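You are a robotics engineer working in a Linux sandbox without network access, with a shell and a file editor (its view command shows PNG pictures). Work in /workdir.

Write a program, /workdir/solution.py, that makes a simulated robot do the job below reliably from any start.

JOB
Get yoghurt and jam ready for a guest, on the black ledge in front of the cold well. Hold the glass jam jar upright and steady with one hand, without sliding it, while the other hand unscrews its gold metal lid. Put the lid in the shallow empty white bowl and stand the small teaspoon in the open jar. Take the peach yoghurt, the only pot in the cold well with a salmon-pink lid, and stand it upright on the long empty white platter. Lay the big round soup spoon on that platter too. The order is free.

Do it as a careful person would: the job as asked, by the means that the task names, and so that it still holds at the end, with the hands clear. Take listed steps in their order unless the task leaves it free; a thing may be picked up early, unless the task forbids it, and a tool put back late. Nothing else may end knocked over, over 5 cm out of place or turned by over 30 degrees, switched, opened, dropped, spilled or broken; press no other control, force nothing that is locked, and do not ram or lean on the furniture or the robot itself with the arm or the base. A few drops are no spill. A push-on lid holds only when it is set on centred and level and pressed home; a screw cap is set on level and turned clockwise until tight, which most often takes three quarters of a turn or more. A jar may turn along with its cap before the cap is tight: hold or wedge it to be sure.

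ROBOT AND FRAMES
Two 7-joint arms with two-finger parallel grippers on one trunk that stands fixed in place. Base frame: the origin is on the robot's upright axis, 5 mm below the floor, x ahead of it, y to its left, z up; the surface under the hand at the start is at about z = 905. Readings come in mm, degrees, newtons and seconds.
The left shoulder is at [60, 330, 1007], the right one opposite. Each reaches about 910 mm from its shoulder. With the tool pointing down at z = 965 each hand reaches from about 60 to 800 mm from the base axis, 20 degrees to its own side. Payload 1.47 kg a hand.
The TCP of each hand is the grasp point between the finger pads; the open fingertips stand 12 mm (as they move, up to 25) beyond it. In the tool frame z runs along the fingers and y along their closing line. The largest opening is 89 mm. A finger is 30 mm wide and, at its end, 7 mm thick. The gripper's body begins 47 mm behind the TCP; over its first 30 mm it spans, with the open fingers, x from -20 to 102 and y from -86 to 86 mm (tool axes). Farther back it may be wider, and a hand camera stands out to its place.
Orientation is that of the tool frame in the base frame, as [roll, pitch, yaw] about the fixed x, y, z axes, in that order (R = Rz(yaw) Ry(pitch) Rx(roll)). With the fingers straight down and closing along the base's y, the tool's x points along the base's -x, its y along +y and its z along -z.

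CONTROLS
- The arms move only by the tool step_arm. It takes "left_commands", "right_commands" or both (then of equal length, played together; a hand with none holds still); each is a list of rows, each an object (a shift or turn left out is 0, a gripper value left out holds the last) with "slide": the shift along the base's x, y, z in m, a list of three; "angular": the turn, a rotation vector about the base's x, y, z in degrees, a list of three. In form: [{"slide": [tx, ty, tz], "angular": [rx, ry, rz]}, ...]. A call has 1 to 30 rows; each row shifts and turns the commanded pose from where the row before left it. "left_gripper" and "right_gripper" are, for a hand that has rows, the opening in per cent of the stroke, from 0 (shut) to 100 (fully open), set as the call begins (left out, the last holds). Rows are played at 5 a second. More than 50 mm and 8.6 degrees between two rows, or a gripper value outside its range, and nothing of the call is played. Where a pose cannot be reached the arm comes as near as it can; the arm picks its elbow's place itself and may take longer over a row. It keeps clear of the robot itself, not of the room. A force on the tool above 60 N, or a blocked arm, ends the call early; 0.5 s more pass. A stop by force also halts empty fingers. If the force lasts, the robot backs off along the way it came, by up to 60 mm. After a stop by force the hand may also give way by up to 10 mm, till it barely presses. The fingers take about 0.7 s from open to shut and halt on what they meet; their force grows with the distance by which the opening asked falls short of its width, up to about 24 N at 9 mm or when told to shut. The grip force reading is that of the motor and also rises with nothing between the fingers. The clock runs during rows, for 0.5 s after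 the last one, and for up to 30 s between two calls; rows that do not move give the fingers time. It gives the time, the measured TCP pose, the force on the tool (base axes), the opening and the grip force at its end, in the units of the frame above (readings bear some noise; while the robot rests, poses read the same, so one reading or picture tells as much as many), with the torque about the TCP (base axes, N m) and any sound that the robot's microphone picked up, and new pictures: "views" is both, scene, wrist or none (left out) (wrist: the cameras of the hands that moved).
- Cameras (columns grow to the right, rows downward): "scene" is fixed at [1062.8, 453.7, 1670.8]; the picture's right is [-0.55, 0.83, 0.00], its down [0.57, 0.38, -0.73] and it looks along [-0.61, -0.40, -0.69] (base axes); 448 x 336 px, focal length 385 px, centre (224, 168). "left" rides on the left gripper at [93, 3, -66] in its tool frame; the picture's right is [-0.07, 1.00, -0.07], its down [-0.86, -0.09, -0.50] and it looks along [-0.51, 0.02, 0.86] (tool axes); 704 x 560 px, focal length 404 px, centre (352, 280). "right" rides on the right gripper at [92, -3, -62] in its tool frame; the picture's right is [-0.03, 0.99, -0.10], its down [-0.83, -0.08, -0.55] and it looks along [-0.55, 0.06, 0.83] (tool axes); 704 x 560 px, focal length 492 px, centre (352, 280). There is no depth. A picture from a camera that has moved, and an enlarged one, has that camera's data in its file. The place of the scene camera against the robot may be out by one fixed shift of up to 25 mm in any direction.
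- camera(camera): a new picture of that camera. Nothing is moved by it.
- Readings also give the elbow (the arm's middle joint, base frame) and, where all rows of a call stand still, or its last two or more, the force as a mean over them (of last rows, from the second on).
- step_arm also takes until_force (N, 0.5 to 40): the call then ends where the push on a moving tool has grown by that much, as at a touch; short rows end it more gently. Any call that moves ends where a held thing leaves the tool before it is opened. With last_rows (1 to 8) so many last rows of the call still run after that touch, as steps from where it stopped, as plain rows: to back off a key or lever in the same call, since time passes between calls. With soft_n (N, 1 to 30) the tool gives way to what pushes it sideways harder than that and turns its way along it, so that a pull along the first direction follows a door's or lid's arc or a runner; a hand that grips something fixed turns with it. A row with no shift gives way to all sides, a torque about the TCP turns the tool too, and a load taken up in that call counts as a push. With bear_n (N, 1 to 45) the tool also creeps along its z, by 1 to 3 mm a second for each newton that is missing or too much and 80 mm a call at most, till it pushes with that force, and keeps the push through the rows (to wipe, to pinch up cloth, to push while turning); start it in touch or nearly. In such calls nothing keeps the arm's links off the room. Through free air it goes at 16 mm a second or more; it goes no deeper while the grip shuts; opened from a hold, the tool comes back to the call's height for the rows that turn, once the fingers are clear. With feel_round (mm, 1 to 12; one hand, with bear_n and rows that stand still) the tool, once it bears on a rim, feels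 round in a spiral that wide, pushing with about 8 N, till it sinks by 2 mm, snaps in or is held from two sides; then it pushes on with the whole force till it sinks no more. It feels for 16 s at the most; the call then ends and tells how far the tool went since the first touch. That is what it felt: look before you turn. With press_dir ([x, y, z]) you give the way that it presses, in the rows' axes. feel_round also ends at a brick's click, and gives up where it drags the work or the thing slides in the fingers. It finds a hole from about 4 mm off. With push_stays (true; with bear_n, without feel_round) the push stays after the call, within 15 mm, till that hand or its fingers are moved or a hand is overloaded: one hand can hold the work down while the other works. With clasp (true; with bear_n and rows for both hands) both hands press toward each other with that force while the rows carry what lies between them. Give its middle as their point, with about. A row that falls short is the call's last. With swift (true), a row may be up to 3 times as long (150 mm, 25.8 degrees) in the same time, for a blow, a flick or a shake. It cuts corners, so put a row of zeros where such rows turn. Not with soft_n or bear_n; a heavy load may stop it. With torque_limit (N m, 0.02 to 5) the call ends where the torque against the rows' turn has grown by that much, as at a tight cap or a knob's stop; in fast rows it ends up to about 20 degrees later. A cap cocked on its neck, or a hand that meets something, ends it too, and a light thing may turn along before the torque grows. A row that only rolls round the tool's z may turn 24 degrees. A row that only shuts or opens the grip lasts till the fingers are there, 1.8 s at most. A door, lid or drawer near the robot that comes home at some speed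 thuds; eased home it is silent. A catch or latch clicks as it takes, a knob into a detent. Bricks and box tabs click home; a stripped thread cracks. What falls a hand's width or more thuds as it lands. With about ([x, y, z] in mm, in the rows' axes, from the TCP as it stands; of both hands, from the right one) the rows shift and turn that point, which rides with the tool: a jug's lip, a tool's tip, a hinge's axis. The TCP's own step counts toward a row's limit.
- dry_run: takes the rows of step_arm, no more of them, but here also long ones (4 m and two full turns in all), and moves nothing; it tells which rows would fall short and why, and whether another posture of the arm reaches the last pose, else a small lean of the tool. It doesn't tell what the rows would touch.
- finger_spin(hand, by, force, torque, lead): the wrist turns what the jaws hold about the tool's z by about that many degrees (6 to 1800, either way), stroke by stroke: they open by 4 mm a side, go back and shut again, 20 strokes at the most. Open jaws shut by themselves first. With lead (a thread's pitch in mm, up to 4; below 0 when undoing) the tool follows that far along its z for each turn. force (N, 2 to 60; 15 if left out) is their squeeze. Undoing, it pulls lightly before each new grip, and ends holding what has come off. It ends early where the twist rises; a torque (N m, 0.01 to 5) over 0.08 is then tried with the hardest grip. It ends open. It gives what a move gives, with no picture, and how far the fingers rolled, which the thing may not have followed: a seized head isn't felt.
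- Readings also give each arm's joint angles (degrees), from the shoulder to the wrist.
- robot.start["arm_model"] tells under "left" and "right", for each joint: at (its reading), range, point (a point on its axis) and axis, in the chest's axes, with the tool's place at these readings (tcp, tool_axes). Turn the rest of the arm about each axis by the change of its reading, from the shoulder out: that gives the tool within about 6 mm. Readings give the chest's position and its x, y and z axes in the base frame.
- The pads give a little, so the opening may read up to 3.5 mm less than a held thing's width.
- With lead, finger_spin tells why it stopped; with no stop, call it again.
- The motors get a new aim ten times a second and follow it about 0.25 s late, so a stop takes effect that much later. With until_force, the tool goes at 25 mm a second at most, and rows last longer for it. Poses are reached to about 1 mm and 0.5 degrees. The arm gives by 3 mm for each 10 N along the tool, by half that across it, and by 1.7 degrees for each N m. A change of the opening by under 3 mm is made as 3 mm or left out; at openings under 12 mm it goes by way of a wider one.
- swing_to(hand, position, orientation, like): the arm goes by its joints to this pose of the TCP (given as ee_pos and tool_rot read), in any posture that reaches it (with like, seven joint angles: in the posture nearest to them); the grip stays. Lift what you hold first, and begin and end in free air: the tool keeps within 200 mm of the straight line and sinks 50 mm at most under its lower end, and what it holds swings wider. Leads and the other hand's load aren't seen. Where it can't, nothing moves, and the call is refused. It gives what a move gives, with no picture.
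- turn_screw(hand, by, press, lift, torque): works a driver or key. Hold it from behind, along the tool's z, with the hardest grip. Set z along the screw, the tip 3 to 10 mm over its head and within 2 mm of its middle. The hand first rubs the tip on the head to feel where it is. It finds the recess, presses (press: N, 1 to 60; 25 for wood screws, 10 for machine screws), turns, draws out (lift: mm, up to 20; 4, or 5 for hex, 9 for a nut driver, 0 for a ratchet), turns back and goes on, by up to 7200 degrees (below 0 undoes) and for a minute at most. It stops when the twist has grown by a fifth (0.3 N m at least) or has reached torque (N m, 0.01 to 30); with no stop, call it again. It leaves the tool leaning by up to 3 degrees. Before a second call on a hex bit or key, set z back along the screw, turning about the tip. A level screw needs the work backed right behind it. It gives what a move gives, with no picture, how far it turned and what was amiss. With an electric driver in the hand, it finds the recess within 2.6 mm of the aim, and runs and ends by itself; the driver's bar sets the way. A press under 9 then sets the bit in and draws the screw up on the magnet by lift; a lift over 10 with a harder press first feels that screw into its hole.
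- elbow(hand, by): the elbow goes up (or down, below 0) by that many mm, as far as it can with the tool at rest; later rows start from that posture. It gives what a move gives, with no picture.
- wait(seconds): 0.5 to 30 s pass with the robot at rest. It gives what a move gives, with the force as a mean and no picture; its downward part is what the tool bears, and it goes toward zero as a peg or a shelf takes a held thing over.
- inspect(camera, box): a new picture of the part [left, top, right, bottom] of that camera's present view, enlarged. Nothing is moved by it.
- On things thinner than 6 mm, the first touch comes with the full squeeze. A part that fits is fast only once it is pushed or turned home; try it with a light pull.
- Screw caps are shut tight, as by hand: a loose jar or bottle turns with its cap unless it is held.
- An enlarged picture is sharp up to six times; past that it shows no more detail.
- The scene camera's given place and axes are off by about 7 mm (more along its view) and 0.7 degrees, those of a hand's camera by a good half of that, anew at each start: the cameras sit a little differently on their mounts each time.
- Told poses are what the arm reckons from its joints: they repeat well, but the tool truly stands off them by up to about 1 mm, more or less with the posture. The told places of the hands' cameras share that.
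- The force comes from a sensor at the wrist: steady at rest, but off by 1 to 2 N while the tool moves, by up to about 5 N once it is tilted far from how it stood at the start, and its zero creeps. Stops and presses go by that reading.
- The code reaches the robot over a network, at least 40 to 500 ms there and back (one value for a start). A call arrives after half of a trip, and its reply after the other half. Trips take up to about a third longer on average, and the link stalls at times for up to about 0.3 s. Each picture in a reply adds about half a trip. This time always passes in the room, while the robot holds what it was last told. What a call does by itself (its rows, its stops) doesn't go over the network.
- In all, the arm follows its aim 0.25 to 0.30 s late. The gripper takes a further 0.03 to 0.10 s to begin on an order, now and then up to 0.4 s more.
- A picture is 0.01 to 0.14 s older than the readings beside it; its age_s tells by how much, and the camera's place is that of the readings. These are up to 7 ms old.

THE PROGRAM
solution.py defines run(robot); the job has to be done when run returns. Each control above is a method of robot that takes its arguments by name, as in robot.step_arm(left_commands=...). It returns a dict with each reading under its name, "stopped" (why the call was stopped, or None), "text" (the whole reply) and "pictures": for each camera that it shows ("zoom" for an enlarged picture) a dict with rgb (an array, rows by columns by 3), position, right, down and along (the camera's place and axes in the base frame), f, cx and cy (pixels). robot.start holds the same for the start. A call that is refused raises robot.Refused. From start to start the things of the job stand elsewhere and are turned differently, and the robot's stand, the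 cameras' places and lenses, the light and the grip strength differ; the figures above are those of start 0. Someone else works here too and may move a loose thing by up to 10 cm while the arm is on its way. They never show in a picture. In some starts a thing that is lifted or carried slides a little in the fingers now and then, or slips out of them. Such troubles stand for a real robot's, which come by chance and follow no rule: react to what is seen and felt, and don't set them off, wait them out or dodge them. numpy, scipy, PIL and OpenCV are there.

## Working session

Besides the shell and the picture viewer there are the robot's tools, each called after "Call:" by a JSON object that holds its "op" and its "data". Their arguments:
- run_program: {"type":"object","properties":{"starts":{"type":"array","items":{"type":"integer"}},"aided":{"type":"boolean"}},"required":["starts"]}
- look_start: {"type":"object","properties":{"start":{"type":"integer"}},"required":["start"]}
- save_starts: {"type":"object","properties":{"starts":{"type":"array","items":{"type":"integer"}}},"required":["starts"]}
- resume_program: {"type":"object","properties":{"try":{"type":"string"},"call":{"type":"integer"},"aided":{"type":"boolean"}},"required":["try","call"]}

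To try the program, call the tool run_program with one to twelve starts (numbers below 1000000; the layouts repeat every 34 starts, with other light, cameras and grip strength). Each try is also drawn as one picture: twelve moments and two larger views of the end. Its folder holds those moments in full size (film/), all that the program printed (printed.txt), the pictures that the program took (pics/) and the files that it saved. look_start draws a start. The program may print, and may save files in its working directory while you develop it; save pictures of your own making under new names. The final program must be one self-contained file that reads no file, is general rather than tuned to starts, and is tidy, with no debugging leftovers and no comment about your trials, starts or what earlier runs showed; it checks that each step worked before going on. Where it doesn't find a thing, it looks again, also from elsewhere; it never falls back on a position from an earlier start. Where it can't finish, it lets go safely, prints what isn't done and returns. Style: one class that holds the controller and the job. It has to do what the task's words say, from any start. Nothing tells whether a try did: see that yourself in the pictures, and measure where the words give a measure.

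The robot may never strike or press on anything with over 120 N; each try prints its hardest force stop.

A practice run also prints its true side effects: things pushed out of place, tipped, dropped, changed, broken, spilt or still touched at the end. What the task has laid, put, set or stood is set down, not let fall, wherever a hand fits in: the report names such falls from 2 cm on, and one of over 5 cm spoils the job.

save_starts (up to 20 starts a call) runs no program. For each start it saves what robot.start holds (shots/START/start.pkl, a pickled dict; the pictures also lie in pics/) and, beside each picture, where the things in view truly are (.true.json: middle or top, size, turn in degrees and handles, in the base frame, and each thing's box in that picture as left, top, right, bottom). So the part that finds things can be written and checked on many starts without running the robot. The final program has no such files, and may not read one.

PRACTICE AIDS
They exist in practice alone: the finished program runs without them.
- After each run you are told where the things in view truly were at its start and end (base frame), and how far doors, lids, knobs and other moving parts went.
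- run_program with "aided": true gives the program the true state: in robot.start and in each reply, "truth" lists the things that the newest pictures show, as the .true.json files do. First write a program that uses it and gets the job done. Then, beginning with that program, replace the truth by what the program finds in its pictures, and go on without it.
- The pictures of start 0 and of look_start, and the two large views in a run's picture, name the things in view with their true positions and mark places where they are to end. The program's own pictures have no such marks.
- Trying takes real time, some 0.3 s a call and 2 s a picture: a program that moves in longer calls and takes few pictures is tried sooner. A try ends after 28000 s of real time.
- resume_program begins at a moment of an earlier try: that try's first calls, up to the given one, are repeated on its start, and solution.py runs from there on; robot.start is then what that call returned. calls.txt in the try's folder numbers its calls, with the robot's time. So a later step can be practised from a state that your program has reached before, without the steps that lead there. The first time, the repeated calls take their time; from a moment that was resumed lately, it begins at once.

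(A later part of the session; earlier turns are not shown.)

```bash
cd /workdir && cat src/c_motion.py
```

```text
class Breakfast:
    """The controller of both arms and the job that it does."""

    def __init__(self, robot):
        self.robot = robot
        self.state = robot.start
        self.arms = {hand: read_arm_model(robot.start, hand) for hand in SIDE}
        self.command = {hand: self.pose(hand) for hand in SIDE}
        self.mount = {hand: self.camera_mount(hand) for hand in SIDE}
        self.mount_error = {hand: np.zeros(6) for hand in SIDE}
        self.random = np.random.default_rng(0)
        self.table = 905.0
        self.room = {"counter": Block(np.array([900.0, 0.0]), 0.0, (680.0, 2000.0), 0.0, self.table + 125)}
        self.places = {}
        self.held = None
        self.setbacks = 0         # how often the present step has gone wrong
        self.handed_on = {}       # things put aside, each with the hand that couldn't bring it home
        self.ways_out = []        # hands that have reached in, each with the pose to which it backs out
        self.lost = set(BULK)     # things that have to be looked for
        self.fallen = set()       # things that fell and have yet to be set down by hand
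        self.hard_to_see = set()  # things that a close look missed although they were in their place

    # ------------------------------------------------------------------------ readings

    def pose(self, hand):
        rot = Rotation.from_euler("xyz", self.state[hand + "_tool_rot"], degrees=True)
        return np.array(self.state[hand + "_ee_pos"]), rot.as_matrix()

    def joints(self, hand):
        return np.radians(self.state[hand + "_joint angles"])

    def opening(self, hand):
        return self.state[hand + "_width"]

    def force(self, hand):
        return np.array(self.state[hand + "_force"])

    def bearing(self, hand, point):
        """The heading from a hand's shoulder to a point."""
        return heading_of(point[:2] - self.arms[hand]["point"][1, :2])

    def stretch(self, hand, points):
        """The level distance from a hand's shoulder to points."""
        return np.linalg.norm(points[..., :2] - self.arms[hand]["point"][1, :2], axis=-1)

    def holds(self, hand):
        return self.held is not None and self.held.hand == hand

    def grips(self, hand, name):
        return WIDTHS[name][0] < self.opening(hand) < WIDTHS[name][1]

    # ------------------------------------------------------------------------ planning

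    def whim(self):
        """A random bonus for a choice; it grows with the setbacks, so that new attempts go other ways."""
        return 10 * self.setbacks * self.random.normal()

    def tool_balls(self, hand):
        balls = hand_balls(self.opening(hand))
        return np.vstack([balls, self.held.balls]) if self.holds(hand) else balls

    def room_gap(self, centres, radii, ignore=()):
        gaps = [(block_distance(block, centres) - radii).min(-1)
                for name, block in self.room.items() if name not in ignore]
        return np.min(gaps, axis=0)

    def hand_gap(self, poses, opening, ignore=()):
        """The least gap between the room and a hand at these poses."""
        balls = hand_balls(opening)
        return self.room_gap(np.array([p + balls[:, :3] @ r.T for p, r in poses]), balls[:, 3], ignore).min()

    def arm_gap(self, hand, joints, reaching=False):
        """Per posture, the least gap to the other arm, the trunk and the room, which a reaching hand may touch."""
        balls, other = self.tool_balls(hand), OTHER[hand]
        centres, radii = arm_balls(self.arms[hand], joints, balls)
        theirs, their_radii = arm_balls(self.arms[other], self.joints(other), self.tool_balls(other))
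        between = cdist(centres.reshape(-1, 3), theirs[0]) - their_radii
        to_other = (between.min(1).reshape(centres.shape[:2]) - radii).min(1)
        to_shoulder = (np.linalg.norm(centres - theirs[0, 0], axis=-1) - radii).min(1) - 128
        to_trunk = (np.linalg.norm(centres[..., :2] - [-124, 0], axis=-1) - radii).min(1) - 30
        count = len(radii) - reaching * len(balls)
        return np.min([self.room_gap(centres[:, :count], radii[:count]), to_other - 10, to_shoulder, to_trunk], axis=0)

    def track(self, hand, joints, poses):
        """Follow the poses from each posture. Gives the last postures and how comfortable each way is."""
        arm = self.arms[hand]
        joints = np.atleast_2d(joints)
        comfort = np.full(len(joints), 30.0)
        for pose in [poses[0], *subdivide(poses[0], poses[1:], 50, 15)]:
            moved, there = inverse(arm, joints, pose, 8)
            there &= np.abs(moved - joints).max(1) < 0.7
            gap = self.arm_gap(hand, moved, reaching=True)
            comfort = np.where(there, np.min([comfort, joint_margin(arm, moved) - 4, gap - 5], axis=0), -1)
            joints = moved
            if comfort.max() < 0:
                break
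        return joints, comfort

    def posture(self, hand, poses):
        """The best posture at the first pose from which straight moves lead through the rest, and its merit."""
        arm = self.arms[hand]
        position, rot = poses[0]
        swivel = self.bearing(hand, position - 250 * rot[:, 2]) * arm["axis"][0, 2]
        plain = np.radians([swivel, 10, 0, 100, 0, 70, 0])
        seeds = plain + self.random.normal(size=(48, 7)) * np.radians([25, 20, 25, 20, 60, 25, 90])
        joints, there = inverse(arm, np.clip(seeds, *arm["range"].T), poses[0], 25)
        if not there.any():
            return None, -np.inf
        joints = joints[there]
        comfort = self.track(hand, joints, poses)[1]
        oddness = np.linalg.norm(np.degrees(joints - plain) * [0.1, 0, 0.1, 0, 0.08, 0.05, 0.02], axis=1)
        merit = np.where(comfort > 0, comfort - oddness, -np.inf)
        return (joints[merit.argmax()] if comfort.max() > 0 else None), merit.max()

    def joint_route(self, hand, goal, clearance):
        """Postures between which the arm swings freely from where it is to the goal, or None."""
        arm, ends = self.arms[hand], np.array([self.joints(hand), goal])
        end_gaps = self.arm_gap(hand, ends)

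        def free(first, last):
            leg = np.linspace(first, last, 3 + int(np.abs(last - first).max() / 0.05))
            needed = (end_gaps - 3 + 40 * cdist(leg[:, :6], ends[:, :6])).min(1)
            return (self.arm_gap(hand, leg) > np.minimum(needed, clearance)).all()

        def nudged(joints):
            tcp, tool = (rows[0] for rows in forward(arm, joints)[:2])
            shift, twist = self.random.normal(size=(2, 3)) * [[45], [12]]
            return inverse(arm, joints, (tcp + shift + 45 * (UP - tool[:, 2]), turn(twist) @ tool), 10)[0][0]

        if free(*ends):
            return [goal]
        trees = [[ends[0]]], [[ends[1]]]
        for side in (0, 1) * 80:
            branch = trees[side][int(len(trees[side]) * self.random.random() ** 2)]
            joints = nudged(branch[-1])
            if joint_margin(arm, joints) > 4 and free(branch[-1], joints):
                trees[side].append([*branch, joints])
                for other in trees[1 - side][:1] + trees[1 - side][1:][-2:]:
                    if free(joints, other[-1]):
                        return [*branch, joints, *other[::-1]][::1 - 2 * side][1:]
        return None

    def in_reach(self, hand, poses):
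        """Whether the controller itself finds that straight moves lead through the poses."""
        rows = self.rows(hand, subdivide(self.command[hand], poses, 200, 40))[:30]
        return "fall short" not in self.robot.dry_run(**{hand + "_commands": rows})["text"]

    # ------------------------------------------------------------------------ moving

    def rows(self, hand, poses):
        return [{"slide": ((p1 - p0) / 1000).tolist(), "angular": turn_between(r0, r1).tolist()}
                for (p0, r0), (p1, r1) in zip([self.command[hand], *poses], poses)]

    def move(self, hand, poses, step=30.0, angle=8.0, settle=0, **options):
        """Straight moves through the poses, step mm a row. Tells whether the hand got to the last one."""
        path = subdivide(self.command[hand], poses, step, angle) + [poses[-1]] * settle
        for first in range(0, len(path), 30):
            part = path[first:first + 30]
            self.state = self.robot.step_arm(**{hand + "_commands": self.rows(hand, part)}, **options)
            if self.state["stopped"] or "out of reach" in self.state["text"]:
                self.command[hand] = self.pose(hand)
                return False
            self.command[hand] = part[-1]
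        return True

    def shift(self, hand, vector, **options):
        position, rot = self.command[hand]
        return self.move(hand, [(position + vector, rot)], **options)

    def grip(self, hand, opening):
        """Drive the fingers toward an opening and give the one at which they stand."""
        percent = float(np.clip(100 * opening / STROKE, 0, 100))
        self.state = self.robot.step_arm(**{hand + "_commands": [{}], hand + "_gripper": percent})
        return self.opening(hand)

    def swing(self, hand, joints, splits=2):
        """Go by the joints to a posture, in halves where the controller refuses the whole."""
        tcp, tool = forward(self.arms[hand], joints)[:2]
        angles = Rotation.from_matrix(tool[0]).as_euler("xyz", degrees=True)
        try:
            self.state = self.robot.swing_to(hand=hand, position=tcp[0].tolist(), orientation=angles.tolist(),
                                             like=np.degrees(joints).tolist())
        except self.robot.Refused:
            middle = (self.joints(hand) + joints) / 2
            return splits > 0 and self.swing(hand, middle, splits - 1) and self.swing(hand, joints, splits - 1)
        arrived = not self.state["stopped"] and np.linalg.norm(self.pose(hand)[0] - tcp[0]) < 5
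        self.command[hand] = (tcp[0], tool[0]) if arrived else self.pose(hand)
        return arrived

    def travel(self, hand, goal):
        """Bring an empty hand through free air to a posture. Tells whether it got there."""
        route = None if goal is None else self.joint_route(hand, goal, 25) or self.joint_route(hand, goal, 12)
        if route is None:
            return False
        for joints in route:
            start = self.joints(hand)
            count = 1 + int(np.abs(joints - start)[:6].max() / 1.2)
            if not all(self.swing(hand, stop) for stop in np.linspace(start, joints, count + 1)[1:]):
                return False
        return True

    def park(self, hand):
        """Bring an empty hand out of the way, with its fingers open."""
        pose = np.array([270.0, 560.0 * SIDE[hand], self.table + 280]), aim(45 * SIDE[hand], 10)
        if np.linalg.norm(self.pose(hand)[0] - pose[0]) > 30 and not self.travel(hand, self.posture(hand, [pose])[0]):
            raise RuntimeError(f"the {hand} hand can't get out of the way")
        if self.opening(hand) < STROKE - 3:
            self.grip(hand, STROKE)

    # ------------------------------------------------------------------------ cameras

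    def camera_mount(self, hand):
        """The pose of a hand's camera in its tool frame."""
        picture = self.robot.start["pictures"][hand]
        position, rot = self.pose(hand)
        axes = np.array([picture["right"], picture["down"], picture["along"]]).T
        return rot.T @ (picture["position"] - position), rot.T @ axes

    def view_pose(self, hand, point, distance, heading, lean):
        """The tool pose that shows a point a little above the picture's middle, clear of the fingers."""
        rot = aim(heading, lean)
        offset, axes = self.mount[hand]
        return point - rot @ (offset + axes @ [0.0, -0.1 * distance, distance]), rot
```

```bash
cd /workdir && head -c 29000 src/d_job.py
```

```text
    def view(self, hand, picture):
        """A hand's picture, its camera corrected and the robot's own parts masked out."""
        view = make_view(picture, hand)
        view["pose"] = corrected(view["told"], self.mount_error[hand])
        position, rot = self.pose(hand)
        balls = self.tool_balls(hand)
        balls = balls[balls[:, 2] > -70]
        hide_balls(view, position + balls[:, :3] @ rot.T, balls[:, 3] + 5)
        other = OTHER[hand]
        centres, radii = arm_balls(self.arms[other], self.joints(other), self.tool_balls(other))
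        hide_balls(view, centres[0], radii + 5)
        return view

    def snapshot(self, hand):
        self.state = self.robot.wait(seconds=0.5)
        return self.view(hand, self.robot.camera(camera=hand)["pictures"][hand])

    def look(self, hand, point, distance, heading, lean):
        """A list with the view of a point from about that direction; empty if the arm can't get there."""
        for more_lean, farther in ((0, 0), (12, 0), (24, -30), (30, 100)):
            pose = self.view_pose(hand, point, distance + farther, heading, lean + more_lean)
            if self.hand_gap([pose], STROKE) > 30 and self.travel(hand, self.posture(hand, [pose])[0]):
                return [self.snapshot(hand)]
        return []

    def look_around(self, point, directions=((-40, 50), (0, 10), (40, 50))):
        """Views of a point by a free hand, each from so far aside and with such a lean."""
        hand = OTHER[self.held.hand] if self.held else self.hands_for(point, point)[0]
        if not self.held:
            self.park(OTHER[hand])
        heading = self.bearing(hand, point)
        return [view for aside, lean in directions for view in self.look(hand, point, 350, heading + aside, lean)]

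    def sweep(self, spread=0.0):
        """Views of the whole ledge and of the well, their directions varied by about the spread."""
        stops = {"left": [(450, 90, -10, 22), (740, 170, -30, 45), (450, 310, -25, 30), (450, 520, 30, 22)],
                 "right": [(450, -110, 10, 22), (740, -200, 30, 45), (740, -340, -15, 35), (450, -330, 25, 30),
                           (450, -540, -30, 22)]}
        hands, views = [hand for hand in SIDE if not self.holds(hand)], []
        self.park(hands[-1])
        for hand in hands:
            for x, y, *direction in stops[hand]:
                point = np.array([x, y, self.table - 80 * (x > 700)])
                views += self.look(hand, point, 400, *(direction + spread * self.random.normal(size=2)))
            self.park(hand)
        return views

    # ------------------------------------------------------------------------ where things are

    def survey(self):
        views = [self.snapshot(hand) for hand in SIDE] + self.sweep()
        self.mount_error, self.table, shared = calibrate(views, self.table)
        for view in views:
            view["pose"] = corrected(view["told"], self.mount_error[view["hand"]])
        log("CAL", self.table, shared, self.mount_error)
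        self.find_counter(views)
        for name in ("platter", "bowl", *HOME):
            self.find(name, views)

    def find_counter(self, views):
        grid = plane((200, -600), (1000, 600), self.table, 2)
        field = edge_field(views, "light", grid, True)
        heading, rear = best_line(field, grid, np.arange(-15, 15, 0.25), 480, 720)
        front = -best_line(field, grid, [heading + 180], 240 - rear, 340 - rear)[1]
        behind = grid @ toward(heading) > rear
        well_end = best_line(field * behind, grid, [heading + 90], -560, -200)[1]
        ahead, left = toward(heading)[:2], toward(heading + 90)[:2]
        self.room = {
            "ledge": Block(ahead * (front + rear) / 2, heading, ((rear - front) / 2, 2000), 0, self.table),
            "counter": Block(ahead * (rear + 400) + left * (well_end - 800), heading, (400, 800), 0, self.table + 20),
            "well": Block(ahead * (rear + 400), heading, (400, 2000), 0, self.table - 45)}
        log("COUNTER", heading, front, rear, well_end)

    def find(self, name, views, near=None):
        """Search the views for a thing, everywhere or near a point, and note it. Tells whether it was found."""
        def allowed(points):
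            inside = plan_distance(self.room["well" if level < 0 else "ledge"], points) < 15
            if name == "teaspoon" and "soup spoon" in self.room:
                inside &= plan_distance(self.room["soup spoon"], points) > -10
            return inside

        places = []
        for level in LEVELS[name]:
            corners = ((550, -600), (1100, 600)) if level < 0 else ((200, -720), (720, 720))
            if near is not None:
                corners = near[:2] - 180, near[:2] + 180
            places += search(views, SHAPES[name], self.table + level, *corners, allowed, 12 if level < 0 else 3)
        if name == "teaspoon" and "jar" in self.room and not self.jar_is_shut():
            leans = [Place(STANDING_HANDLE, self.places["jar"].foot, yaw, 1.0, 0.0) for yaw in range(0, 360, 4)]
            places.append(refine(views, max(leans, key=lambda place: fit_score(views, place))))
        log("FIND", name, len(views), [(p.foot.round().tolist(), round(p.yaw), round(p.score, 2)) for p in places])
        places = sorted((place for place in places if place.score > LEAST_SCORE[name]), key=lambda place: -place.score)
        if name == "pot":
            places = self.sort_out_pots(places, views)
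        if places:
            self.note(name, places[0])
        return bool(places)

    def sort_out_pots(self, pots, views):
        """Give a list with the pot whose lid is salmon pink, if there is one; the rest become obstacles."""
        tints = [abs(np.nan_to_num(lid_hue(views, pot), nan=180) - 13) for pot in pots]
        log("POTS", [(p.foot.round().tolist(), round(p.score, 2), np.round(lid_hue(views, p)).item()) for p in pots])
        peach = [pots.pop(np.argmin(tints))] if pots and min(tints) < 13 else []
        for pot in pots:
            self.room[f"pot at {pot.foot.round()}"] = disc(pot.foot, 35.5 * pot.scale, pot.foot[2] + 66)
        return peach

    def note(self, name, place):
        long, wide, corner, height = (84, 84, 42, 138) if place.shape is STANDING_HANDLE else BULK[name]
        self.places[name] = place
        self.room[name] = Block(place.foot[:2], place.yaw, (long / 2, wide / 2), corner, place.foot[2] + height)
        self.lost.discard(name)
        log("NOTE", name, place.foot.round(1), round(place.yaw, 1), round(place.scale, 3), round(place.score, 2))
        if name == "lid" and self.jar_is_shut():
            self.note("jar", place._replace(shape=SHAPES["jar"], foot=at(place.foot, self.table)))

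    def jar_is_shut(self):
        return "lid" in self.room and self.places["lid"].foot[2] > self.table + 70

    def confirm(self, name, view):
        """Check, as far as a view shows it, that a thing is in its place, and make that place more exact."""
        old = self.places[name]
        new, seen = refine([view], old), share_seen(view, old)
        log("CONFIRM", name, (new.foot - old.foot).round(1), round(new.yaw - old.yaw, 1), round(fit_along([view], new).mean() / (seen + 1e-6), 2), "seen", round(seen, 2))
        if fit_along([view], new).mean() > 0.75 * LEAST_SCORE[name] * seen and np.linalg.norm(new.foot - old.foot) < 7:
            if seen > 0.6:
                self.note(name, new)
        elif seen > 0.15 and name not in self.hard_to_see:
            self.lost.add(name)
            raise RuntimeError(f"the {name} isn't where it was")

    def relocate(self, name):
        """Look for a thing around its last place, and then everywhere."""
        old = self.places.get(name)
        if old and self.find(name, self.look_around(laid_out(old)[0].mean(0)), old.foot):
            if np.linalg.norm(self.places[name].foot - old.foot) < 3:
                self.hard_to_see.add(name)
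        elif not self.find(name, self.sweep(spread=12)):
            raise RuntimeError(f"the {name} is not to be seen")

    def is_served(self, name):
        home = HOME[name]
        if name not in self.room or name in self.fallen or {name, home} & self.lost:
            return False
        if home == "jar":
            return self.places[name].shape is STANDING_HANDLE
        return plan_distance(self.room[home], laid_out(self.places[name])[0]).max() < -5

    # ------------------------------------------------------------------------ taking things

    def hands_for(self, source, goal):
        """The hands, first the one that is better placed to take a thing from here to there."""
        return sorted(SIDE, key=lambda hand: max(1.3 * self.stretch(hand, source), self.stretch(hand, goal)))

    def best_grasp(self, hand, grasps):
        """Of grasps (pose, worth), the one that suits the arm best, with the posture in which it hovers over it."""
        best, choice = -np.inf, None
        grasps = [(pose, worth + self.whim()) for pose, worth in grasps]
        for pose, worth in sorted(grasps, key=lambda grasp: -grasp[1])[:60]:
            hover = pose[0] - 100 * pose[1][:, 2], pose[1]
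            if worth + 30 > best and self.hand_gap([hover], STROKE) > 3:
                joints, merit = self.posture(hand, [hover, pose, (at(pose[0], self.table + 110), pose[1])])
                if merit + worth > best:
                    best, choice = merit + worth, (pose, joints)
        return choice

    def approach(self, name, grasps, opening):
        """Hover over the best of a hand's grasps and look again. Gives the hand and that grasp, corrected."""
        old = self.places[name]
        hands = self.hands_for(old.foot, self.places[HOME[name]].foot)
        for hand in sorted(hands, key=lambda hand: hand == self.handed_on.get(name)):
            self.park(OTHER[hand])
            choice = self.best_grasp(hand, grasps(hand))
            if choice and self.travel(hand, choice[1]):
                break
        else:
            raise RuntimeError(f"no hand has a way to the {name}")
        position, rot = choice[0]
        log("GRASP", name, hand, position.round(1), round(heading_of(rot[:, 0])), round(np.degrees(np.arcsin(rot[2, 0]))))
        self.grip(hand, STROKE)
        self.confirm(name, self.snapshot(hand))
        self.grip(hand, opening)
        new = self.places[name]
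        twist = turn((new.yaw - old.yaw) * UP * bool(new.shape.period))
        return hand, (new.foot + twist @ (position - old.foot), twist @ rot)

    def reach_in(self, hand, name, pose):
        """Advance gently along the fingers to the pose."""
        position, rot = pose
        self.ways_out.append((hand, self.command[hand]))
        back = (position - self.command[hand][0]) @ rot[:, 2]
        if not self.move(hand, [(position - 0.8 * back * rot[:, 2], rot), pose], step=5, settle=1, until_force=4):
            self.lost.add(name)
            raise RuntimeError(f"the {hand} hand met something on its way to the {name}")

    def feel_down(self, hand, name, pose, lowest, highest):
        """Sink until something bears the hand or its load; that is due between two heights over the pose."""
        position, rot = pose
        self.ways_out.append((hand, self.command[hand]))
        self.move(hand, [(at(position, self.command[hand][0][2]), rot)])
        for height, step in ((22, 5), (5, 2.5), (lowest, 1)):
            stop = position + height * UP
            if self.command[hand][0][2] > stop[2] and not self.move(hand, [(stop, rot)], step=step, until_force=3):
                break
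        log("FELT", name, round(self.pose(hand)[0][2] - position[2], 1))
        if self.pose(hand)[0][2] > position[2] + highest:
            self.lost.add(name)
            raise RuntimeError(f"the {hand} hand met something on its way to the {name}")

    def close_on(self, hand, name):
        self.grip(hand, 0)
        if not self.grips(hand, name):
            self.lost.add(name)
            raise RuntimeError(f"the {hand} hand missed the {name}")

    def take_up(self, hand, name):
        """From now on the thing rides with the hand."""
        place, (position, rot) = self.places[name], self.pose(hand)
        foot, axes, balls = rot.T @ (place.foot - position), rot.T @ turn(place.yaw * UP), load_balls(name)
        balls[:, :3] = foot + balls[:, :3] @ axes.T
        self.held = Held(name, hand, foot, axes, balls)
        self.ways_out.pop()
        del self.room[name]

    def take_flat(self, name, spots, opening, width):
        """Take a low thing with the fingertips on what it lies on; spots are (along it, heading to it, worth)."""
        place, grasps = self.places[name], []
        under = [key for key in ("ledge", "platter", "bowl")
                 if key in self.room and plan_distance(self.room[key], place.foot) < 0]
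        for along, heading, worth in spots:
            pose = place.foot + along * place.scale * toward(place.yaw) + fingertip(opening) * UP, aim(place.yaw + heading)
            gap = self.hand_gap([pose, (pose[0] + 40 * UP, pose[1])], opening, (name, *under))
            if gap > 1 and plan_distance(self.room["ledge"], pose[0]) < -8:
                grasps.append((pose, worth + 3 * min(gap, 8)))
        hand, pose = self.approach(name, lambda hand: grasps, opening)
        self.feel_down(hand, name, pose, -12, 10)
        self.shift(hand, max(fingertip(width) - fingertip(opening), 0.3) * UP)
        self.confirm(name, self.snapshot(hand))
        self.close_on(hand, name)
        self.take_up(hand, name)

    def check_hold(self):
        """If the held thing is gone from the fingers, count it as fallen and lost. Tells whether it is held."""
        if self.held and not self.grips(self.held.hand, self.held.name):
            name, place = self.held.name, self.held_place()
            print(f"the {name} slipped out of the {self.held.hand} hand")
            log("SLIPPED", name, place.foot.round())
            self.places[name] = place._replace(foot=at(place.foot, self.table))
            self.held = None
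            self.lost.add(name)
            self.fallen.add(name)
        return self.held is not None

    def back_out(self):
        """Withdraw the hands that have reached in; one that carries nothing lets go first."""
        while self.ways_out:
            hand, pose = self.ways_out.pop()
            if not self.holds(hand) and self.state[hand + "_grasp_force"] > 5:
                self.grip(hand, self.opening(hand) + 18)
            self.move(hand, [pose], step=10)

    # ------------------------------------------------------------------------ carrying and setting down

    def held_place(self):
        position, rot = self.pose(self.held.hand)
        return self.places[self.held.name]._replace(foot=position + rot @ self.held.foot,
                                                    yaw=heading_of(rot @ self.held.axes[:, 0]))

    def pose_for(self, foot, axes):
        """The tool pose that gives the held thing this foot and these axes."""
        rot = axes @ self.held.axes.T
        return foot - rot @ self.held.foot, rot

    def carry_way(self, goal, yaw):
        """A way to just over the goal, turning by yaw, that is short, low and over the ledge where it can be."""
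        (p0, r0), (p1, r1) = self.command[self.held.hand], goal
        shares, balls = np.linspace(0, 1, 20), self.tool_balls(self.held.hand)
        tilt, radii = turn_between(r0, turn(-yaw * UP) @ r1), balls[:, 3] + 22
        rots = np.array([turn(share * yaw * UP) @ turn(share * tilt) @ r0 for share in shares])
        bend = np.outer(4 * shares * (1 - shares), toward(heading_of(p1 - p0) + 90))
        ways = []
        for bulge in (0, -60, 60, -120, 120):
            points = (p0 + np.outer(shares, p1 - p0) + bulge * bend) * [1, 1, 0]
            length = 50 + np.linalg.norm(np.diff(points, axis=0), axis=1).sum()
            centres = points[:, None] + balls[:, :3] @ rots.transpose(0, 2, 1)
            z = np.max([self.table + radii - centres[..., 2],
                        *(rise_over(block, centres, radii) for block in self.room.values())], axis=(0, 2))
            z[[0, -1]] = np.maximum(z[[0, -1]], [p0[2], p1[2]])
            z = ndimage.maximum_filter1d(np.minimum(np.maximum.accumulate(z), np.maximum.accumulate(z[::-1])[::-1]), 3)
            outside = plan_distance(self.room["ledge"], points + rots @ self.held.foot) > -45
            ways.append((length * np.mean(z - self.table + 200 * outside), points + np.outer(z, UP)))
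        return list(zip(min(ways, key=lambda way: way[0])[1], rots))

    def carry(self, goals, opening, onto):
        """Carry the held thing over the best of the goals (pose, worth) and give that; None if none is in reach."""
        hand, name = self.held.hand, self.held.name
        trips = []
        for goal, worth in goals:
            yaw = wrap(heading_of(goal[1][:, 1]) - heading_of(self.command[hand][1][:, 1]))
            if self.hand_gap([goal, (goal[0] - 80 * goal[1][:, 2], goal[1])], opening, ("ledge", onto)) > 8:
                trips += [(worth - abs(angle) / 20 + self.whim(), goal, angle)
                          for angle in (yaw, yaw - np.copysign(360, yaw)) if abs(angle) < 290]
        options = []
        for worth, goal, yaw in sorted(trips, key=lambda trip: -trip[0])[:80]:
            if sum(option[0] > worth + 25 for option in options) < 3:
                way = self.carry_way(goal, yaw)
                comfort = self.track(hand, self.joints(hand), [self.command[hand], *way[:-1:3], way[-1], goal])[1][0]
                if comfort > 0:
                    options.append((worth + min(comfort, 25), goal, way))
        for merit, goal, way in sorted(options, key=lambda option: -option[0])[:8]:
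            if self.in_reach(hand, [*way, goal]):
                log("CARRY", name, hand, round(merit), len(options), goal[0].round(), round(heading_of(goal[1][:, 0])), "top", round(max(p[2] for p, r in way) - self.table))
                if not (self.move(hand, way[:1], step=7) and self.move(hand, way[1:], step=28, angle=7, settle=1)
                        and self.check_hold()):
                    raise RuntimeError(f"the {name} didn't get to the {onto}")
                return goal
        return None

    def set_down(self, pose, opening, onto, watcher=None):
        """Lower the held thing until it rests, let go, back away and look at it. The watcher keeps the goal in view."""
        hand, name = self.held.hand, self.held.name
        if watcher:
            self.confirm(onto, self.snapshot(watcher))
        self.feel_down(hand, onto, pose, 1 if onto == "jar" else -12, 25)
        if watcher:
            self.confirm(onto, self.snapshot(watcher))
        if not self.check_hold():
            raise RuntimeError(f"the {name} wasn't set down")
        place = self.held_place()
        if onto == "jar":
            place = Place(STANDING_HANDLE, self.places["jar"].foot, place.yaw + 180, 1.0, 0.0)
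        self.grip(hand, opening)
        self.held = None
        self.fallen.discard(name)
        self.hard_to_see.discard(name)
        self.note(name, place)
        self.ways_out[-1] = hand, (self.command[hand][0] - 80 * pose[1][:, 2], pose[1])
        self.back_out()
        self.confirm(name, self.snapshot(hand))

    def put_aside(self):
        """Set the held thing down on a free part of the ledge, where either hand can take it anew."""
        name = self.held.name
        spots = plane((300, -500), (620, 500), self.table, 30).reshape(-1, 3)
        spots = spots[plan_distance(self.room["ledge"], spots) < -20 - BULK[name][0] / 2]
        space = np.min([plan_distance(block, spots) for block in self.room.values() if block.top > self.table + 5], 0)
        far = np.max([self.stretch(hand, spots) for hand in SIDE], 0)
        worth = 0.5 * np.minimum(space, 30 + BULK[name][0]) - np.maximum(far - 540, 0) ** 2 / 400
        worth[space < BULK[name][0] / 2 + 15] = -np.inf
        goals = [(self.pose_for(spots[k], turn(yaw * UP)), worth[k])
                 for k in np.argsort(-worth)[:8] for yaw in range(0, 360, 45) if np.isfinite(worth[k])]
        opening = min(self.opening(self.held.hand) + 20, STROKE)
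        self.park(OTHER[self.held.hand])
        pose = self.carry(goals, opening, "ledge")
        if pose is None:
            raise RuntimeError(f"there is no place to put the {name} down")
        self.set_down(pose, opening, "ledge")

    def deliver(self, poses, wider, watcher=None):
        """Bring the held thing home at one of these tool poses, or else put it aside."""
        hand, home = self.held.hand, HOME[self.held.name]
        opening = min(self.opening(hand) + wider, STROKE)
        if watcher is None:
            self.park(OTHER[hand])
        pose = self.carry([(pose, 0) for pose in poses], opening, home)
        if pose is None:
            self.handed_on[self.held.name] = hand if self.stretch(hand, self.places[home].foot) > 600 else None
            self.put_aside()
        else:
            self.set_down(pose, opening, home, watcher or hand)

    # ------------------------------------------------------------------------ the job

    def platter_spot(self, along, across):
        """A spot on the platter's floor, so far from its middle toward the right shoulder."""
        platter = self.places["platter"]
        spot, shoulder = platter.foot.copy(), self.arms["right"]["point"][1] - platter.foot
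        for distance, axis in ((along, toward(platter.yaw)), (across, toward(platter.yaw + 90))):
            spot += distance * axis * np.sign(axis @ shoulder)
        return at(spot, self.table + 4)

    def serve_soup_spoon(self):
        if not self.held:
            spots = [(along, heading, along / 2) for along in (8, -10, -30, -55) for heading in (0, 180)]
            self.take_flat("soup spoon", spots, 28, 8)
        yaw = self.places["platter"].yaw
        self.deliver([self.pose_for(self.platter_spot(-35, 15), turn((yaw + flip + skew) * UP))
                      for flip in (0, 180) for skew in (-15, 0, 15)], 20)

    def plan_jar(self):
        """Which hand holds the jar, the heading of both hands, and the postures from which they close in."""
        jar, options = self.places["jar"].foot, []
        for holder, heading in product(SIDE, range(-180, 180, 6)):
            turner = OTHER[holder]
            hold, on_lid = self.jar_grasps(heading)
            outside = hold[0] - 75 * hold[1][:, 2], hold[1]
            way_in = [(outside[0] + 70 * UP, hold[1]), outside, hold]
            strokes = [(on_lid[0] + 45 * UP, on_lid[1]), *((on_lid[0], aim(heading + k)) for k in (0, -40, 40))]
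            gap = self.hand_gap(subdivide(way_in[0], way_in[1:], 15, 90), STROKE, ("jar", "lid", "ledge"))
            if gap < 4 or abs(wrap(heading - self.bearing(holder, jar))) > 130:
                continue
            joints, merit = self.posture(holder, way_in)
            top_joints, top_merit = (None, 0) if joints is None else self.posture(turner, strokes)
            if top_joints is None:
                continue
            (mine, my_radii), (theirs, their_radii) = (
                arm_balls(self.arms[hand], [posture, *self.track(hand, posture, way)[0]], np.zeros((0, 4)))
                for hand, posture, way in ((holder, joints, way_in), (turner, top_joints, strokes[:2])))
            apart = min((cdist(a, b) - my_radii[:, None] - their_radii).min() for a, b in product(mine, theirs))
            if apart > 22:
                worth = merit + top_merit + min(gap, 25) + 0.2 * min(apart, 120) + self.whim()
                worth += 25 * (self.stretch(turner, self.places["bowl"].foot) < 640)
                options.append((worth, holder, heading, joints, top_joints))
        if not options:
            raise RuntimeError("there is no way to hold the jar")
        log("JARPLAN", len(options), [(round(o[0]), o[1], o[2]) for o in sorted(options, key=lambda o: -o[0])[:3]])
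        return max(options, key=lambda option: option[0])[1:]

    def jar_grasps(self, heading):
        """The poses of the hand that holds the jar from the side and of the one that turns its lid."""
        return ((self.places["jar"].foot + 52 * UP - 6 * toward(heading), aim(heading, 80)),
                (self.places["lid"].foot + fingertip(61) * UP, aim(heading)))

    def open_jar(self):
        for hand in SIDE:
            self.park(hand)
        holder, heading, joints, top_joints = self.plan_jar()
        turner = OTHER[holder]
        if not (self.travel(holder, joints) and self.shift(holder, -70 * UP, step=5, until_force=4)
                and self.travel(turner, top_joints)):
            self.lost.add("lid")
            raise RuntimeError("the hands didn't get to the jar")
        self.confirm("lid", self.snapshot(turner))
        self.reach_in(holder, "lid", self.jar_grasps(heading)[0])
        self.confirm("lid", self.snapshot(turner))
        self.close_on(holder, "jar")
        self.reach_in(turner, "lid", self.jar_grasps(heading)[1])
        self.unscrew(holder, turner)
        position, rot = self.command[turner]
        self.places["lid"] = self.places["lid"]._replace(foot=position - fingertip(61) * UP)
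        self.take_up(turner, "lid")
        self.shift(turner, 25 * UP, step=4)
        self.back_out()

    def unscrew(self, holder, turner):
        """Turn the lid anticlockwise, stroke by stroke and yielding sideways, until it follows a light pull."""
        position, rot = self.command[turner]
        for _ in range(12):
            self.grip(turner, 73)
            self.move(turner, [(position, turn(-40 * UP) @ rot)], settle=2)
            unloaded = self.force(turner)
            self.close_on(turner, "lid")
            for angle, pace, rise in ((-32, 2, 0.1), (40, 8, 0.65)):
                position = position + at(np.clip(0.4 * (self.force(turner) - unloaded), -1, 1), rise)
                if not self.move(turner, [(position, turn(angle * UP) @ rot)], angle=pace, settle=2):
                    raise RuntimeError("the lid doesn't turn")
            if not self.grips(holder, "jar"):
                raise RuntimeError("the jar isn't held any more")
            for pull in (3.5, 5.5, 9):
                self.move(turner, [(position + pull * UP, turn(40 * UP) @ rot)], step=1.2, settle=3)
                if self.force(turner)[2] < unloaded[2] - 1.5:
                    break
            else:
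                return
            self.move(turner, [(position, turn(40 * UP) @ rot)], step=2)
        raise RuntimeError("the lid doesn't come off")

    def serve_lid(self):
        if self.jar_is_shut():
            self.open_jar()
        elif not self.held:
            self.take_flat("lid", [(0, heading, 0) for heading in range(0, 360, 30)], 72, 61)
        if not self.check_hold():
            return
        floor = at(self.places["bowl"].foot, self.table + 10)
        self.deliver([self.pose_for(floor, turn(yaw * UP)) for yaw in range(0, 360, 30)], 6)

    def pot_grasps(self, hand):
        """Grasps of the pot's rim that clear its neighbours; a leaning hand reaches farther over the platter."""
        foot, grasps = self.places["pot"].foot, []
        needed_lean = (self.stretch(hand, np.array([foot, self.platter_spot(92, 0)])) - 640) / 4.3
        for heading, lean, aside in product(range(-180, 180, 5), (0, 10, 20, 30), (0, -3, -6)):
            if abs(wrap(heading - self.bearing(hand, foot))) < 100:
                rot = aim(heading, lean)
                position = foot + 66 * UP + 6 * rot[:, 2] + aside * toward(heading)
                gap = self.hand_gap([(position - back * rot[:, 2], rot) for back in (0, 5, 15, 30)], STROKE, ("pot", "well"))
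                if gap > 0:
                    worth = 6 * min(gap, 7) - 0.5 * lean + 1.5 * aside + 30 * np.sum(lean > needed_lean)
                    grasps.append(((position, rot), worth))
        return grasps

    def serve_yoghurt(self):
        if not self.held:
            hand, pose = self.approach("pot", self.pot_grasps, STROKE)
            self.reach_in(hand, "pot", pose)
            self.confirm("pot", self.snapshot(hand))
            self.close_on(hand, "pot")
            self.take_up(hand, "pot")
        self.deliver([self.pose_for(self.platter_spot(92, 0), turn(yaw * UP)) for yaw in range(0, 360, 15)], 30)

    def serve_teaspoon(self):
        if not self.held:
            spots = [(along, heading, worth + heading / 6) for along, worth in ((-46, 60), (-56, 35), (-15, 0), (5, 0))
                     for heading in (0, 180)]
            self.take_flat("teaspoon", spots, 28, 8)
        watcher, poses = OTHER[self.held.hand], []
        jar = self.places["jar"].foot
        for view in self.look(watcher, jar + 100 * UP, 330, self.bearing(watcher, jar), 75):
            self.confirm("jar", view)
        balls = hand_balls(10)
        for heading in range(0, 360, 15):
            axes = turn(heading * UP) @ turn([0, -80, 0]) @ turn(180 * UP)
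            tip = self.places["jar"].foot + 3 * UP - 10 * toward(heading
```

```bash
cd /workdir && tail -c +29001 src/d_job.py
```

```text
)
            position, rot = self.pose_for(tip - axes @ [70, 0, 13], axes)
            rise = max(rise_over(self.room["jar"], position + balls[:, :3] @ rot.T, balls[:, 3]).max(), 0)
            if rise < 10:
                poses.append((position + rise * UP, rot))
        self.deliver(poses, 40, watcher)

    def serve(self, name, step):
        """Carry out a step until its thing is home, recovering from whatever goes wrong."""
        self.setbacks = 0
        for _ in range(7):
            try:
                for thing in (HOME[name], name):
                    if thing in self.lost:
                        self.relocate(thing)
                if self.is_served(name):
                    return
                step()
            except (RuntimeError, self.robot.Refused) as trouble:
                print(trouble)
                log("TROUBLE", trouble)
                self.setbacks += 1
                self.check_hold()
                self.back_out()
        if self.held:
            self.put_aside()

    def look_over(self):
        """Find the served things anew where they belong."""
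        for home in ("jar", "bowl", "platter"):
            served = [name for name in HOME if HOME[name] == home and self.is_served(name)]
            if served:
                views = self.look_around(laid_out(self.places[home])[0].mean(0))
                self.find(home, views, self.places[home].foot)
                self.lost |= {name for name in served if not self.find(name, views, self.places[name].foot)}

    def withdraw(self):
        """Leave both hands empty and out of the way; what is still held is first lowered until it rests."""
        self.back_out()
        if self.check_hold():
            hand, self.held = self.held.hand, None
            self.shift(hand, (self.table - 130 - self.pose(hand)[0][2]) * UP, step=5, until_force=3)
            self.grip(hand, self.opening(hand) + 20)
            self.shift(hand, -100 * self.pose(hand)[1][:, 2], step=10)
        for hand in sorted(SIDE, key=lambda hand: -self.pose(hand)[0][2]):
            self.park(hand)

    def run(self):
        steps = {"soup spoon": self.serve_soup_spoon, "lid": self.serve_lid,
                 "pot": self.serve_yoghurt, "teaspoon": self.serve_teaspoon}
        try:
            try:
                self.survey()
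                for _ in range(2):
                    for name, step in steps.items():
                        if name != "teaspoon" or not self.jar_is_shut():
                            self.serve(name, step)
                    self.look_over()
                    if all(self.is_served(name) for name in steps):
                        break
            finally:
                self.withdraw()
        except (RuntimeError, self.robot.Refused) as trouble:
            print(trouble)
        for name in steps:
            if not self.is_served(name):
                print(f"not done: the {name} hasn't been brought to the {HOME[name]}")
```

```bash
cd /workdir && cat dev/trace.py dev/build.sh dev/ed.py dev/exp.py dev/l.sh dev/mock.py dev/lab.py; ls runs | tail -30
```

```text
# ---- development wrapper
import builtins, json, time as _time, traceback
def log(*a):
    with open('log.txt','a') as f: builtins.print(*a,file=f)
NAMES={'apricot jam jar':'jar','lid':'lid','teaspoon':'tea','peach yoghurt pot':'pot','spare platter':'platter','soup spoon':'soup','spare bowl':'bowl'}
class Trace:
    def __init__(s,r):
        s.b=None;s.r=r;s.start=r.start;s.Refused=r.Refused;s.n=0;s.T={};s.note(r.start)
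    def note(s,t):
        for x in t.get('truth') or []:
            if x['name'] in NAMES and 'centre' in x:
                k=NAMES[x['name']];o=s.T.get(k)
                if o is None or np.abs(np.subtract(o['centre'],x['centre'])).max()>1.5 or abs(o['tilt']-x['tilt'])>1 or abs(o['yaw']-x['yaw'])>2:
                    s.slide(k,x,t)
                    log('      TRUE',k,[int(v) for v in x['centre']],x['yaw'],x['tilt'],x['foot_top_z'],x.get('handles',''));s.T[k]=x
    def slide(s,k,x,t):
        h=s.b and s.b.held
        if h and h.name.startswith(k) and h.hand+'_ee_pos' in t:
            R=Rotation.from_euler('xyz',t[h.hand+'_tool_rot'],degrees=True).as_matrix();p=np.array(t[h.hand+'_ee_pos'])
            ax=R@h.axes
            log('      INHAND',k,(R.T@(np.array(x['centre'])-p)-h.foot-h.axes[:,2]*BULK[h.name][3]/2).round(1),'tilt',x['tilt'],round(np.degrees(np.arccos(min(ax[2,2],1)))),'w',t[h.hand+'_width'])
    def __getattr__(s,name):
        def call(**k):
            try: t=getattr(s.r,name)(**k)
            except s.r.Refused as e:
                log('REFUSED',name,str(e)[:300]);raise
            s.n+=1
            h=k.get('hand') or ('left' if 'left_commands' in k else 'right')
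            extra=[l[:200] for l in t['text'].split('\n') if not l.startswith(('left_','right_','time_s','chest','left joints','right joints','taken'))]
            opt={a:b for a,b in k.items() if not a.endswith('commands') and a not in('hand','position','orientation','like')}
            who='/'.join(f.name for f in traceback.extract_stack()[-4:-1])
            if h+'_ee_pos' in t:
                log(s.n,who,h[0],len(k.get(h+'_commands',[])),opt or '','t',t['time_s'],t[h+'_ee_pos'],[round(v) for v in t[h+'_tool_rot']],'F',t[h+'_force'],'w',t[h+'_width'],t[h+'_grasp_force'],'q',[round(v) for v in t[h+'_joint angles']],('off %d'%np.abs(np.subtract(k['like'],t[h+'_joint angles'])).max()) if 'like' in k else '',t['stopped'] or '',extra or '')
            else: log(s.n,who,name,opt or '',extra or '')
            s.note(t)
            return t
        return call
def run(robot):
    t=Trace(robot);c=_time.process_time()
    t.b=Breakfast(t);t.b.run()
    log('cpu',_time.process_time()-c)
cd /workdir; cat src/a_geometry.py src/b_vision.py src/bb_shapes.py src/c_motion.py src/d_job.py dev/trace.py > solution.py; python3 -c "import solution"
def sub(path,old,new,n=1):
    s=open('/workdir/'+path).read()
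    assert s.count(old)==n,(path,s.count(old),old[:70])
    open('/workdir/'+path,'w').write(s.replace(old,new))
def cut(path,start,end,new):
    s=open('/workdir/'+path).read()
    assert s.count(start)==1,(path,s.count(start),start)
    i=s.index(start);j=s.index(end,i+1) if end else len(s)
    open('/workdir/'+path,'w').write(s[:i]+new+s[j:])
A,B,BB,C,D='src/a_geometry.py','src/b_vision.py','src/bb_shapes.py','src/c_motion.py','src/d_job.py'

def boot(robot):
    b=Breakfast.__new__(Breakfast);t=Trace(robot);st=robot.start
    b.robot=t;b.state=st
    b.arms={h:read_arm_model(st,h) for h in SIDE};b.command={h:b.pose(h) for h in SIDE};b.held=None;b.setbacks=0
    b.mount={h:(np.array([92.,0,-64]),np.array([[0,1,0],[-.85,0,-.527],[-.527,0,.85]]).T) for h in SIDE}
    b.mount_error={h:np.zeros(6) for h in SIDE};b.places={};b.ways_out=[];b.lost=set();b.fallen=set();b.hard_to_see=set();b.handed_on={}
    b.random=np.random.default_rng(0);b.table=900;b.room={"counter": Block(np.array([900.0, 0.0]), 0.0, (680.0, 2000.0), 0.0, 1010)}
    return b
# usage: l.sh dir [from-pattern] [maxlines]
grep -v -e swing -e snapshot -e in_reach -e lid_comes -e roll/ -e '^FIND' -e '^POTS' $1/log.txt | sed -n "/${2:-GRASP}/,\$p" | sed -e 's/ q \[[^]]*\]//' -e "s/'until_force'/uf/" -e "s/'[a-z]*_gripper'/g/" -e 's/\(\.[0-9][0-9]\)[0-9]*/\1/g' -e 's/, /,/g' | cut -c1-${W:-190} | head -${3:-200}
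"""Kinematic stand-in: checks the planner alone. usage: mock.py first last [jitter seed]"""
import sys,os,json,pickle,time,io,contextlib
os.environ['OMP_NUM_THREADS']=os.environ['OPENBLAS_NUM_THREADS']='1'
sys.path.insert(0,'/workdir')
import solution as S
from solution import *
class Mock:
    class Refused(Exception): pass
    def __init__(s,k):
        s.start=pickle.load(open(f'/workdir/shots/{k}/start.pkl','rb'));s.st={a:b for a,b in s.start.items() if a!='pictures'}
        s.arm={h:read_arm_model(s.start,h) for h in SIDE};s.q={h:np.radians(s.start[h+'_joint angles']) for h in SIDE};s.n=0;s.mingap=99
        s.start={**s.start,**s.out()}
    def out(s,text=''):
        for h in SIDE:
            p,r=forward(s.arm[h],s.q[h])[:2]
            s.st.update({h+'_ee_pos':p[0],h+'_tool_rot':Rotation.from_matrix(r[0]).as_euler('xyz',degrees=True),h+'_joint angles':np.degrees(s.q[h])})
        s.n+=1
        return {**s.st,'stopped':None,'text':text}
    def wait(s,**k): return s.out()
    def dry_run(s,**k): return {'text':''}
    def swing_to(s,hand,like,**k): s.q[hand]=np.radians(like);return s.out()
    def step_arm(s,**k):
        h='left' if 'left_commands' in k else 'right';p,r=(x[0] for x in forward(s.arm[h],s.q[h])[:2]);t=''
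        if h+'_gripper' in k: s.st[h+'_width']=k[h+'_gripper']*.89 or s.w;s.st[h+'_grasp_force']=0 if k[h+'_gripper'] else 25
        for row in k[h+'_commands']:
            p=p+1000*np.array(row.get('slide',[0,0,0]));r=turn(row.get('angular',[0,0,0]))@r
            q,ok=inverse(s.arm[h],s.q[h],(p,r),12);s.q[h]=q[0]
            if not ok[0]: t='out of reach';S.log('UNREACH',h,p.round())
        return s.out(t)
N={'apricot jam jar':'jar','lid':'lid','teaspoon':'teaspoon','peach yoghurt pot':'pot','spare platter':'platter','soup spoon':'soup spoon','spare bowl':'bowl'}
class B(Breakfast):
    def snapshot(s,hand): return None
    def confirm(s,*a): pass
    def relocate(s,n): s.look_around(s.places[n].foot);s.lost.discard(n)
    def look_over(s): [s.look_around(s.places[n].foot) for n in ("jar","bowl","platter")]
    def close_on(s,hand,name):
        s.robot.w={'jar':70,'lid':61,'pot':69}.get(name,8);super().close_on(hand,name)
    def survey(s):
        S.log('SWEEP',len(s.sweep()))
        T={};A=[]
        for c in ('scene','left','right'):
            for t in json.load(open(f'/workdir/shots/{s.k}/pics/000_{c}.true.json'))['things']:
                if 'centre' in t and t['name'] in N: T[N[t['name']]]=t
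        if 'lid' not in T: T['lid']=dict(T['jar'],foot_top_z=[T['jar']['foot_top_z'][0]+93])
        s.table=T['lid']['foot_top_z'][0]-93;pot=np.array(T['pot']['centre']);h=T['pot']['yaw']+16+2
        if s.k in HEAD: h=HEAD[s.k]
        ahead,left=toward(h)[:2],toward(h+90)[:2];rear=pot[:2]@ahead-155;front=rear-288;end=pot[:2]@left-120
        s.room={"ledge": Block(ahead * (front + rear) / 2, h, ((rear - front) / 2, 2000), 0, s.table),
            "counter": Block(ahead * (rear + 400) + left * (end - 800), h, (400, 800), 0, s.table + 20),
            "well": Block(ahead * (rear + 400), h, (400, 2000), 0, s.table - 45)}
        T.setdefault('bowl',dict(centre=[430,-520],yaw=0,foot_top_z=[s.table]))
        for i,j in product(range(4),range(2)):
            if i+j: s.room[f'p{i}{j}']=disc(pot[:2]+74.3*(i*ahead+j*left),36,s.table-64)
        for n,t in T.items():
            if n!='jar': s.note(n,Place(SHAPES[n],at(t['centre'],t['foot_top_z'][0]),t['yaw'],1,1))
        if s.seed:
            g=np.random.default_rng(s.seed*100+s.k)
            for n in g.permutation(['soup spoon','teaspoon','lid','bowl','platter','pot'])[:3]:
                old=s.places[n]
                for _ in range(50):
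                    p=old._replace(foot=old.foot+g.uniform(40,100)*toward(g.uniform(0,360)))
                    pts=laid_out(p)[0];ok=plan_distance(s.room['well' if n=='pot' else 'ledge'],pts).max()<-8
                    if ok and all(plan_distance(b,pts).min()>12 for k,b in s.room.items() if k not in('ledge','well',n,'jar' if n=='lid' else '')): s.note(n,p);break
        s.lost.clear()
HEAD=json.load(open('/workdir/dev/head.json')) if os.path.exists('/workdir/dev/head.json') else {}
HEAD={int(k):v for k,v in HEAD.items()}
def one(a):
    k,seed=a;L=[];S.log=lambda *x:L.append(x);S.print=lambda *x:L.append(('PRINT',*x))
    r=Mock(k);b=B(r);b.k=k;b.seed=seed;t=time.time()
    try: b.run()
    except Exception: L.append(('CRASH',S.traceback.format_exc()[-500:]))
    o=[]
    for x in L:
        if x[0]=='GRASP': o.append(f'{x[1][:3]}:{x[2][0]} h{x[4]} l{x[5]}')
        elif x[0]=='CARRY': o.append(f'>{x[3]}/{x[4]}^{x[8]}')
        elif x[0]=='JARPLAN': o.append(f'J{x[1]}:{x[2][0][1][0]}{x[2][0][2]}/{x[2][0][0]}')
        elif x[0]=='SWEEP' and x[1]==9 or x[0] in('NOTE','FELT','TROUBLE') or x[-1]==[]: pass
        else: o.append('['+' '.join(map(str,x))+']')
    o=[a for a,b in zip(o,[0]+o) if a!=b];s=' '.join(o)
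    if os.environ.get('V') is None and '[' not in s and len(o)<=12: return f'{k}:ok{len(o)//2}{o[2].split(":")[0]}'
    return f'\n{k} {time.time()-t:.0f}s '+s[:int(os.environ.get('V',330))]+'\n'
if __name__=='__main__':
    from multiprocessing import Pool
    ks=eval(sys.argv[1]);seed=int(sys.argv[2]) if len(sys.argv)>2 else 0
    with Pool(2) as p:
        for l in p.imap(one,[(k,seed) for k in ks]): print(l,flush=True,end=' ')
import sys,glob,json,re,os,time,pickle
sys.path.insert(0,'/workdir/dev')
for f in sorted(glob.glob('/workdir/src/[ab]*.py')): exec(compile(open(f).read(),f,'exec'))
from vis import loadpic
from mont import mont
np.set_printoptions(suppress=True,precision=1,linewidth=200)
def truth(d):
    s=int(re.search(r'start(\d+)',d).group(1))%34;T={}
    N={'apricot jam jar':'jar','lid':'lid','teaspoon':'tea','peach yoghurt pot':'pot','spare platter':'platter','soup spoon':'soup','spare bowl':'bowl'}
    for c in ('scene','left','right'):
        for t in json.load(open(f'/workdir/shots/{s}/pics/000_{c}.true.json'))['things']:
            if 'centre' in t and t['name'] in N: T[N[t['name']]]=t
    return T
def loadviews(d,n=11):
    V=[]
    for f in sorted(glob.glob(d+'/pics/*.png'),key=lambda f:(int(os.path.basename(f).split('_')[0]),f)):
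        if 'scene' in f or '/000_' in f: continue
        v=make_view(loadpic(f),'left' if 'left' in f else 'right');v['file']=f
        A=np.array([[0,1,0],[-.85,0,-.527],[-.527,0,.85]]).T
        R=v['told'][1]@A.T;p=v['told'][0]-R@[92,0,-64]
        b=hand_balls(89);b=b[b[:,0]<50]
        hide_balls(v,p+b[:,:3]@R.T,b[:,3]+12)
        V.append(v)
        if len(V)==n: break
    return V
def calibrated(d):
    V=loadviews(d)
    if not os.path.exists(d+'/cal.pkl'):
        pickle.dump(calibrate(V,902),open(d+'/cal.pkl','wb'))
    e,z,n=pickle.load(open(d+'/cal.pkl','rb'))
    for v in V: v['pose']=corrected(v['told'],e[v['hand']])
    return V,e,n,z
def show(a,lo=None,hi=None):
    a=np.nan_to_num(a)
    if lo is not None: a=(a-lo)/(hi-lo)*255
    a=np.clip(a,0,255).astype(np.uint8)
    return np.ascontiguousarray(np.dstack([a]*3) if a.ndim==2 else a[...,::-1])
def pic(d,n):
    f=glob.glob(f'{d}/pics/{n:03d}_*.png')[0];V,e,_,z=calibrated(d) if not os.path.exists(d+'/cal.pkl') else (None,pickle.load(open(d+'/cal.pkl','rb'))[0],0,0)
    v=make_view(loadpic(f),'left' if 'left' in f else 'right');v['pose']=corrected(v['told'],e[v['hand']]);v['file']=f
    return v
def crop(v,p,mm,size=500,pts=(),gamma=0.6):
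    c=project(v,np.array(p,float));r=v['f']*mm/np.linalg.norm(p-v['pose'][0]);s=size/2/r
    M=np.array([[s,0,size/2-s*c[0]],[0,s,size/2-s*c[1]]])
    im=show(255*(np.clip(cv2.warpAffine(v['rgb'],M,(size,size),flags=cv2.INTER_CUBIC),0,255)/255)**gamma)
    for P,col in zip(pts,[(0,0,255),(0,255,0),(255,0,0),(0,255,255),(255,0,255),(255,255,0)]*3):
        for q in project(v,P): cv2.circle(im,tuple((M@[*q,1]).round().astype(int).tolist()),1,col,-1)
    return im
def finds(d,name,nv=3):
    """views used by each FIND of that name"""
    out=[];files=[f for f in sorted(glob.glob(d+'/pics/*.png'),key=lambda f:int(os.path.basename(f).split('_')[0])) if '/000_' not in f];k=0
    for l in open(d+'/log.txt'):
        if re.match(r'\d+ \S*snapshot',l) and "camera" in l: k+=1
        if l.startswith(f'FIND {name} {nv} '): out.append([int(os.path.basename(f).split('_')[0]) for f in files[k-nv:k]])
    return out
003_start0
004_start0
005_start0
006_start39
006_start42
006_start61
007_start6
008_start1
008_start2
008_start6
009_start0
009_start11
009_start6
009_start7
010_start0
011_start7
012_start3
012_start4
012_start5
012_start6
012_start7
012_start8
013_start7
014_start4
```

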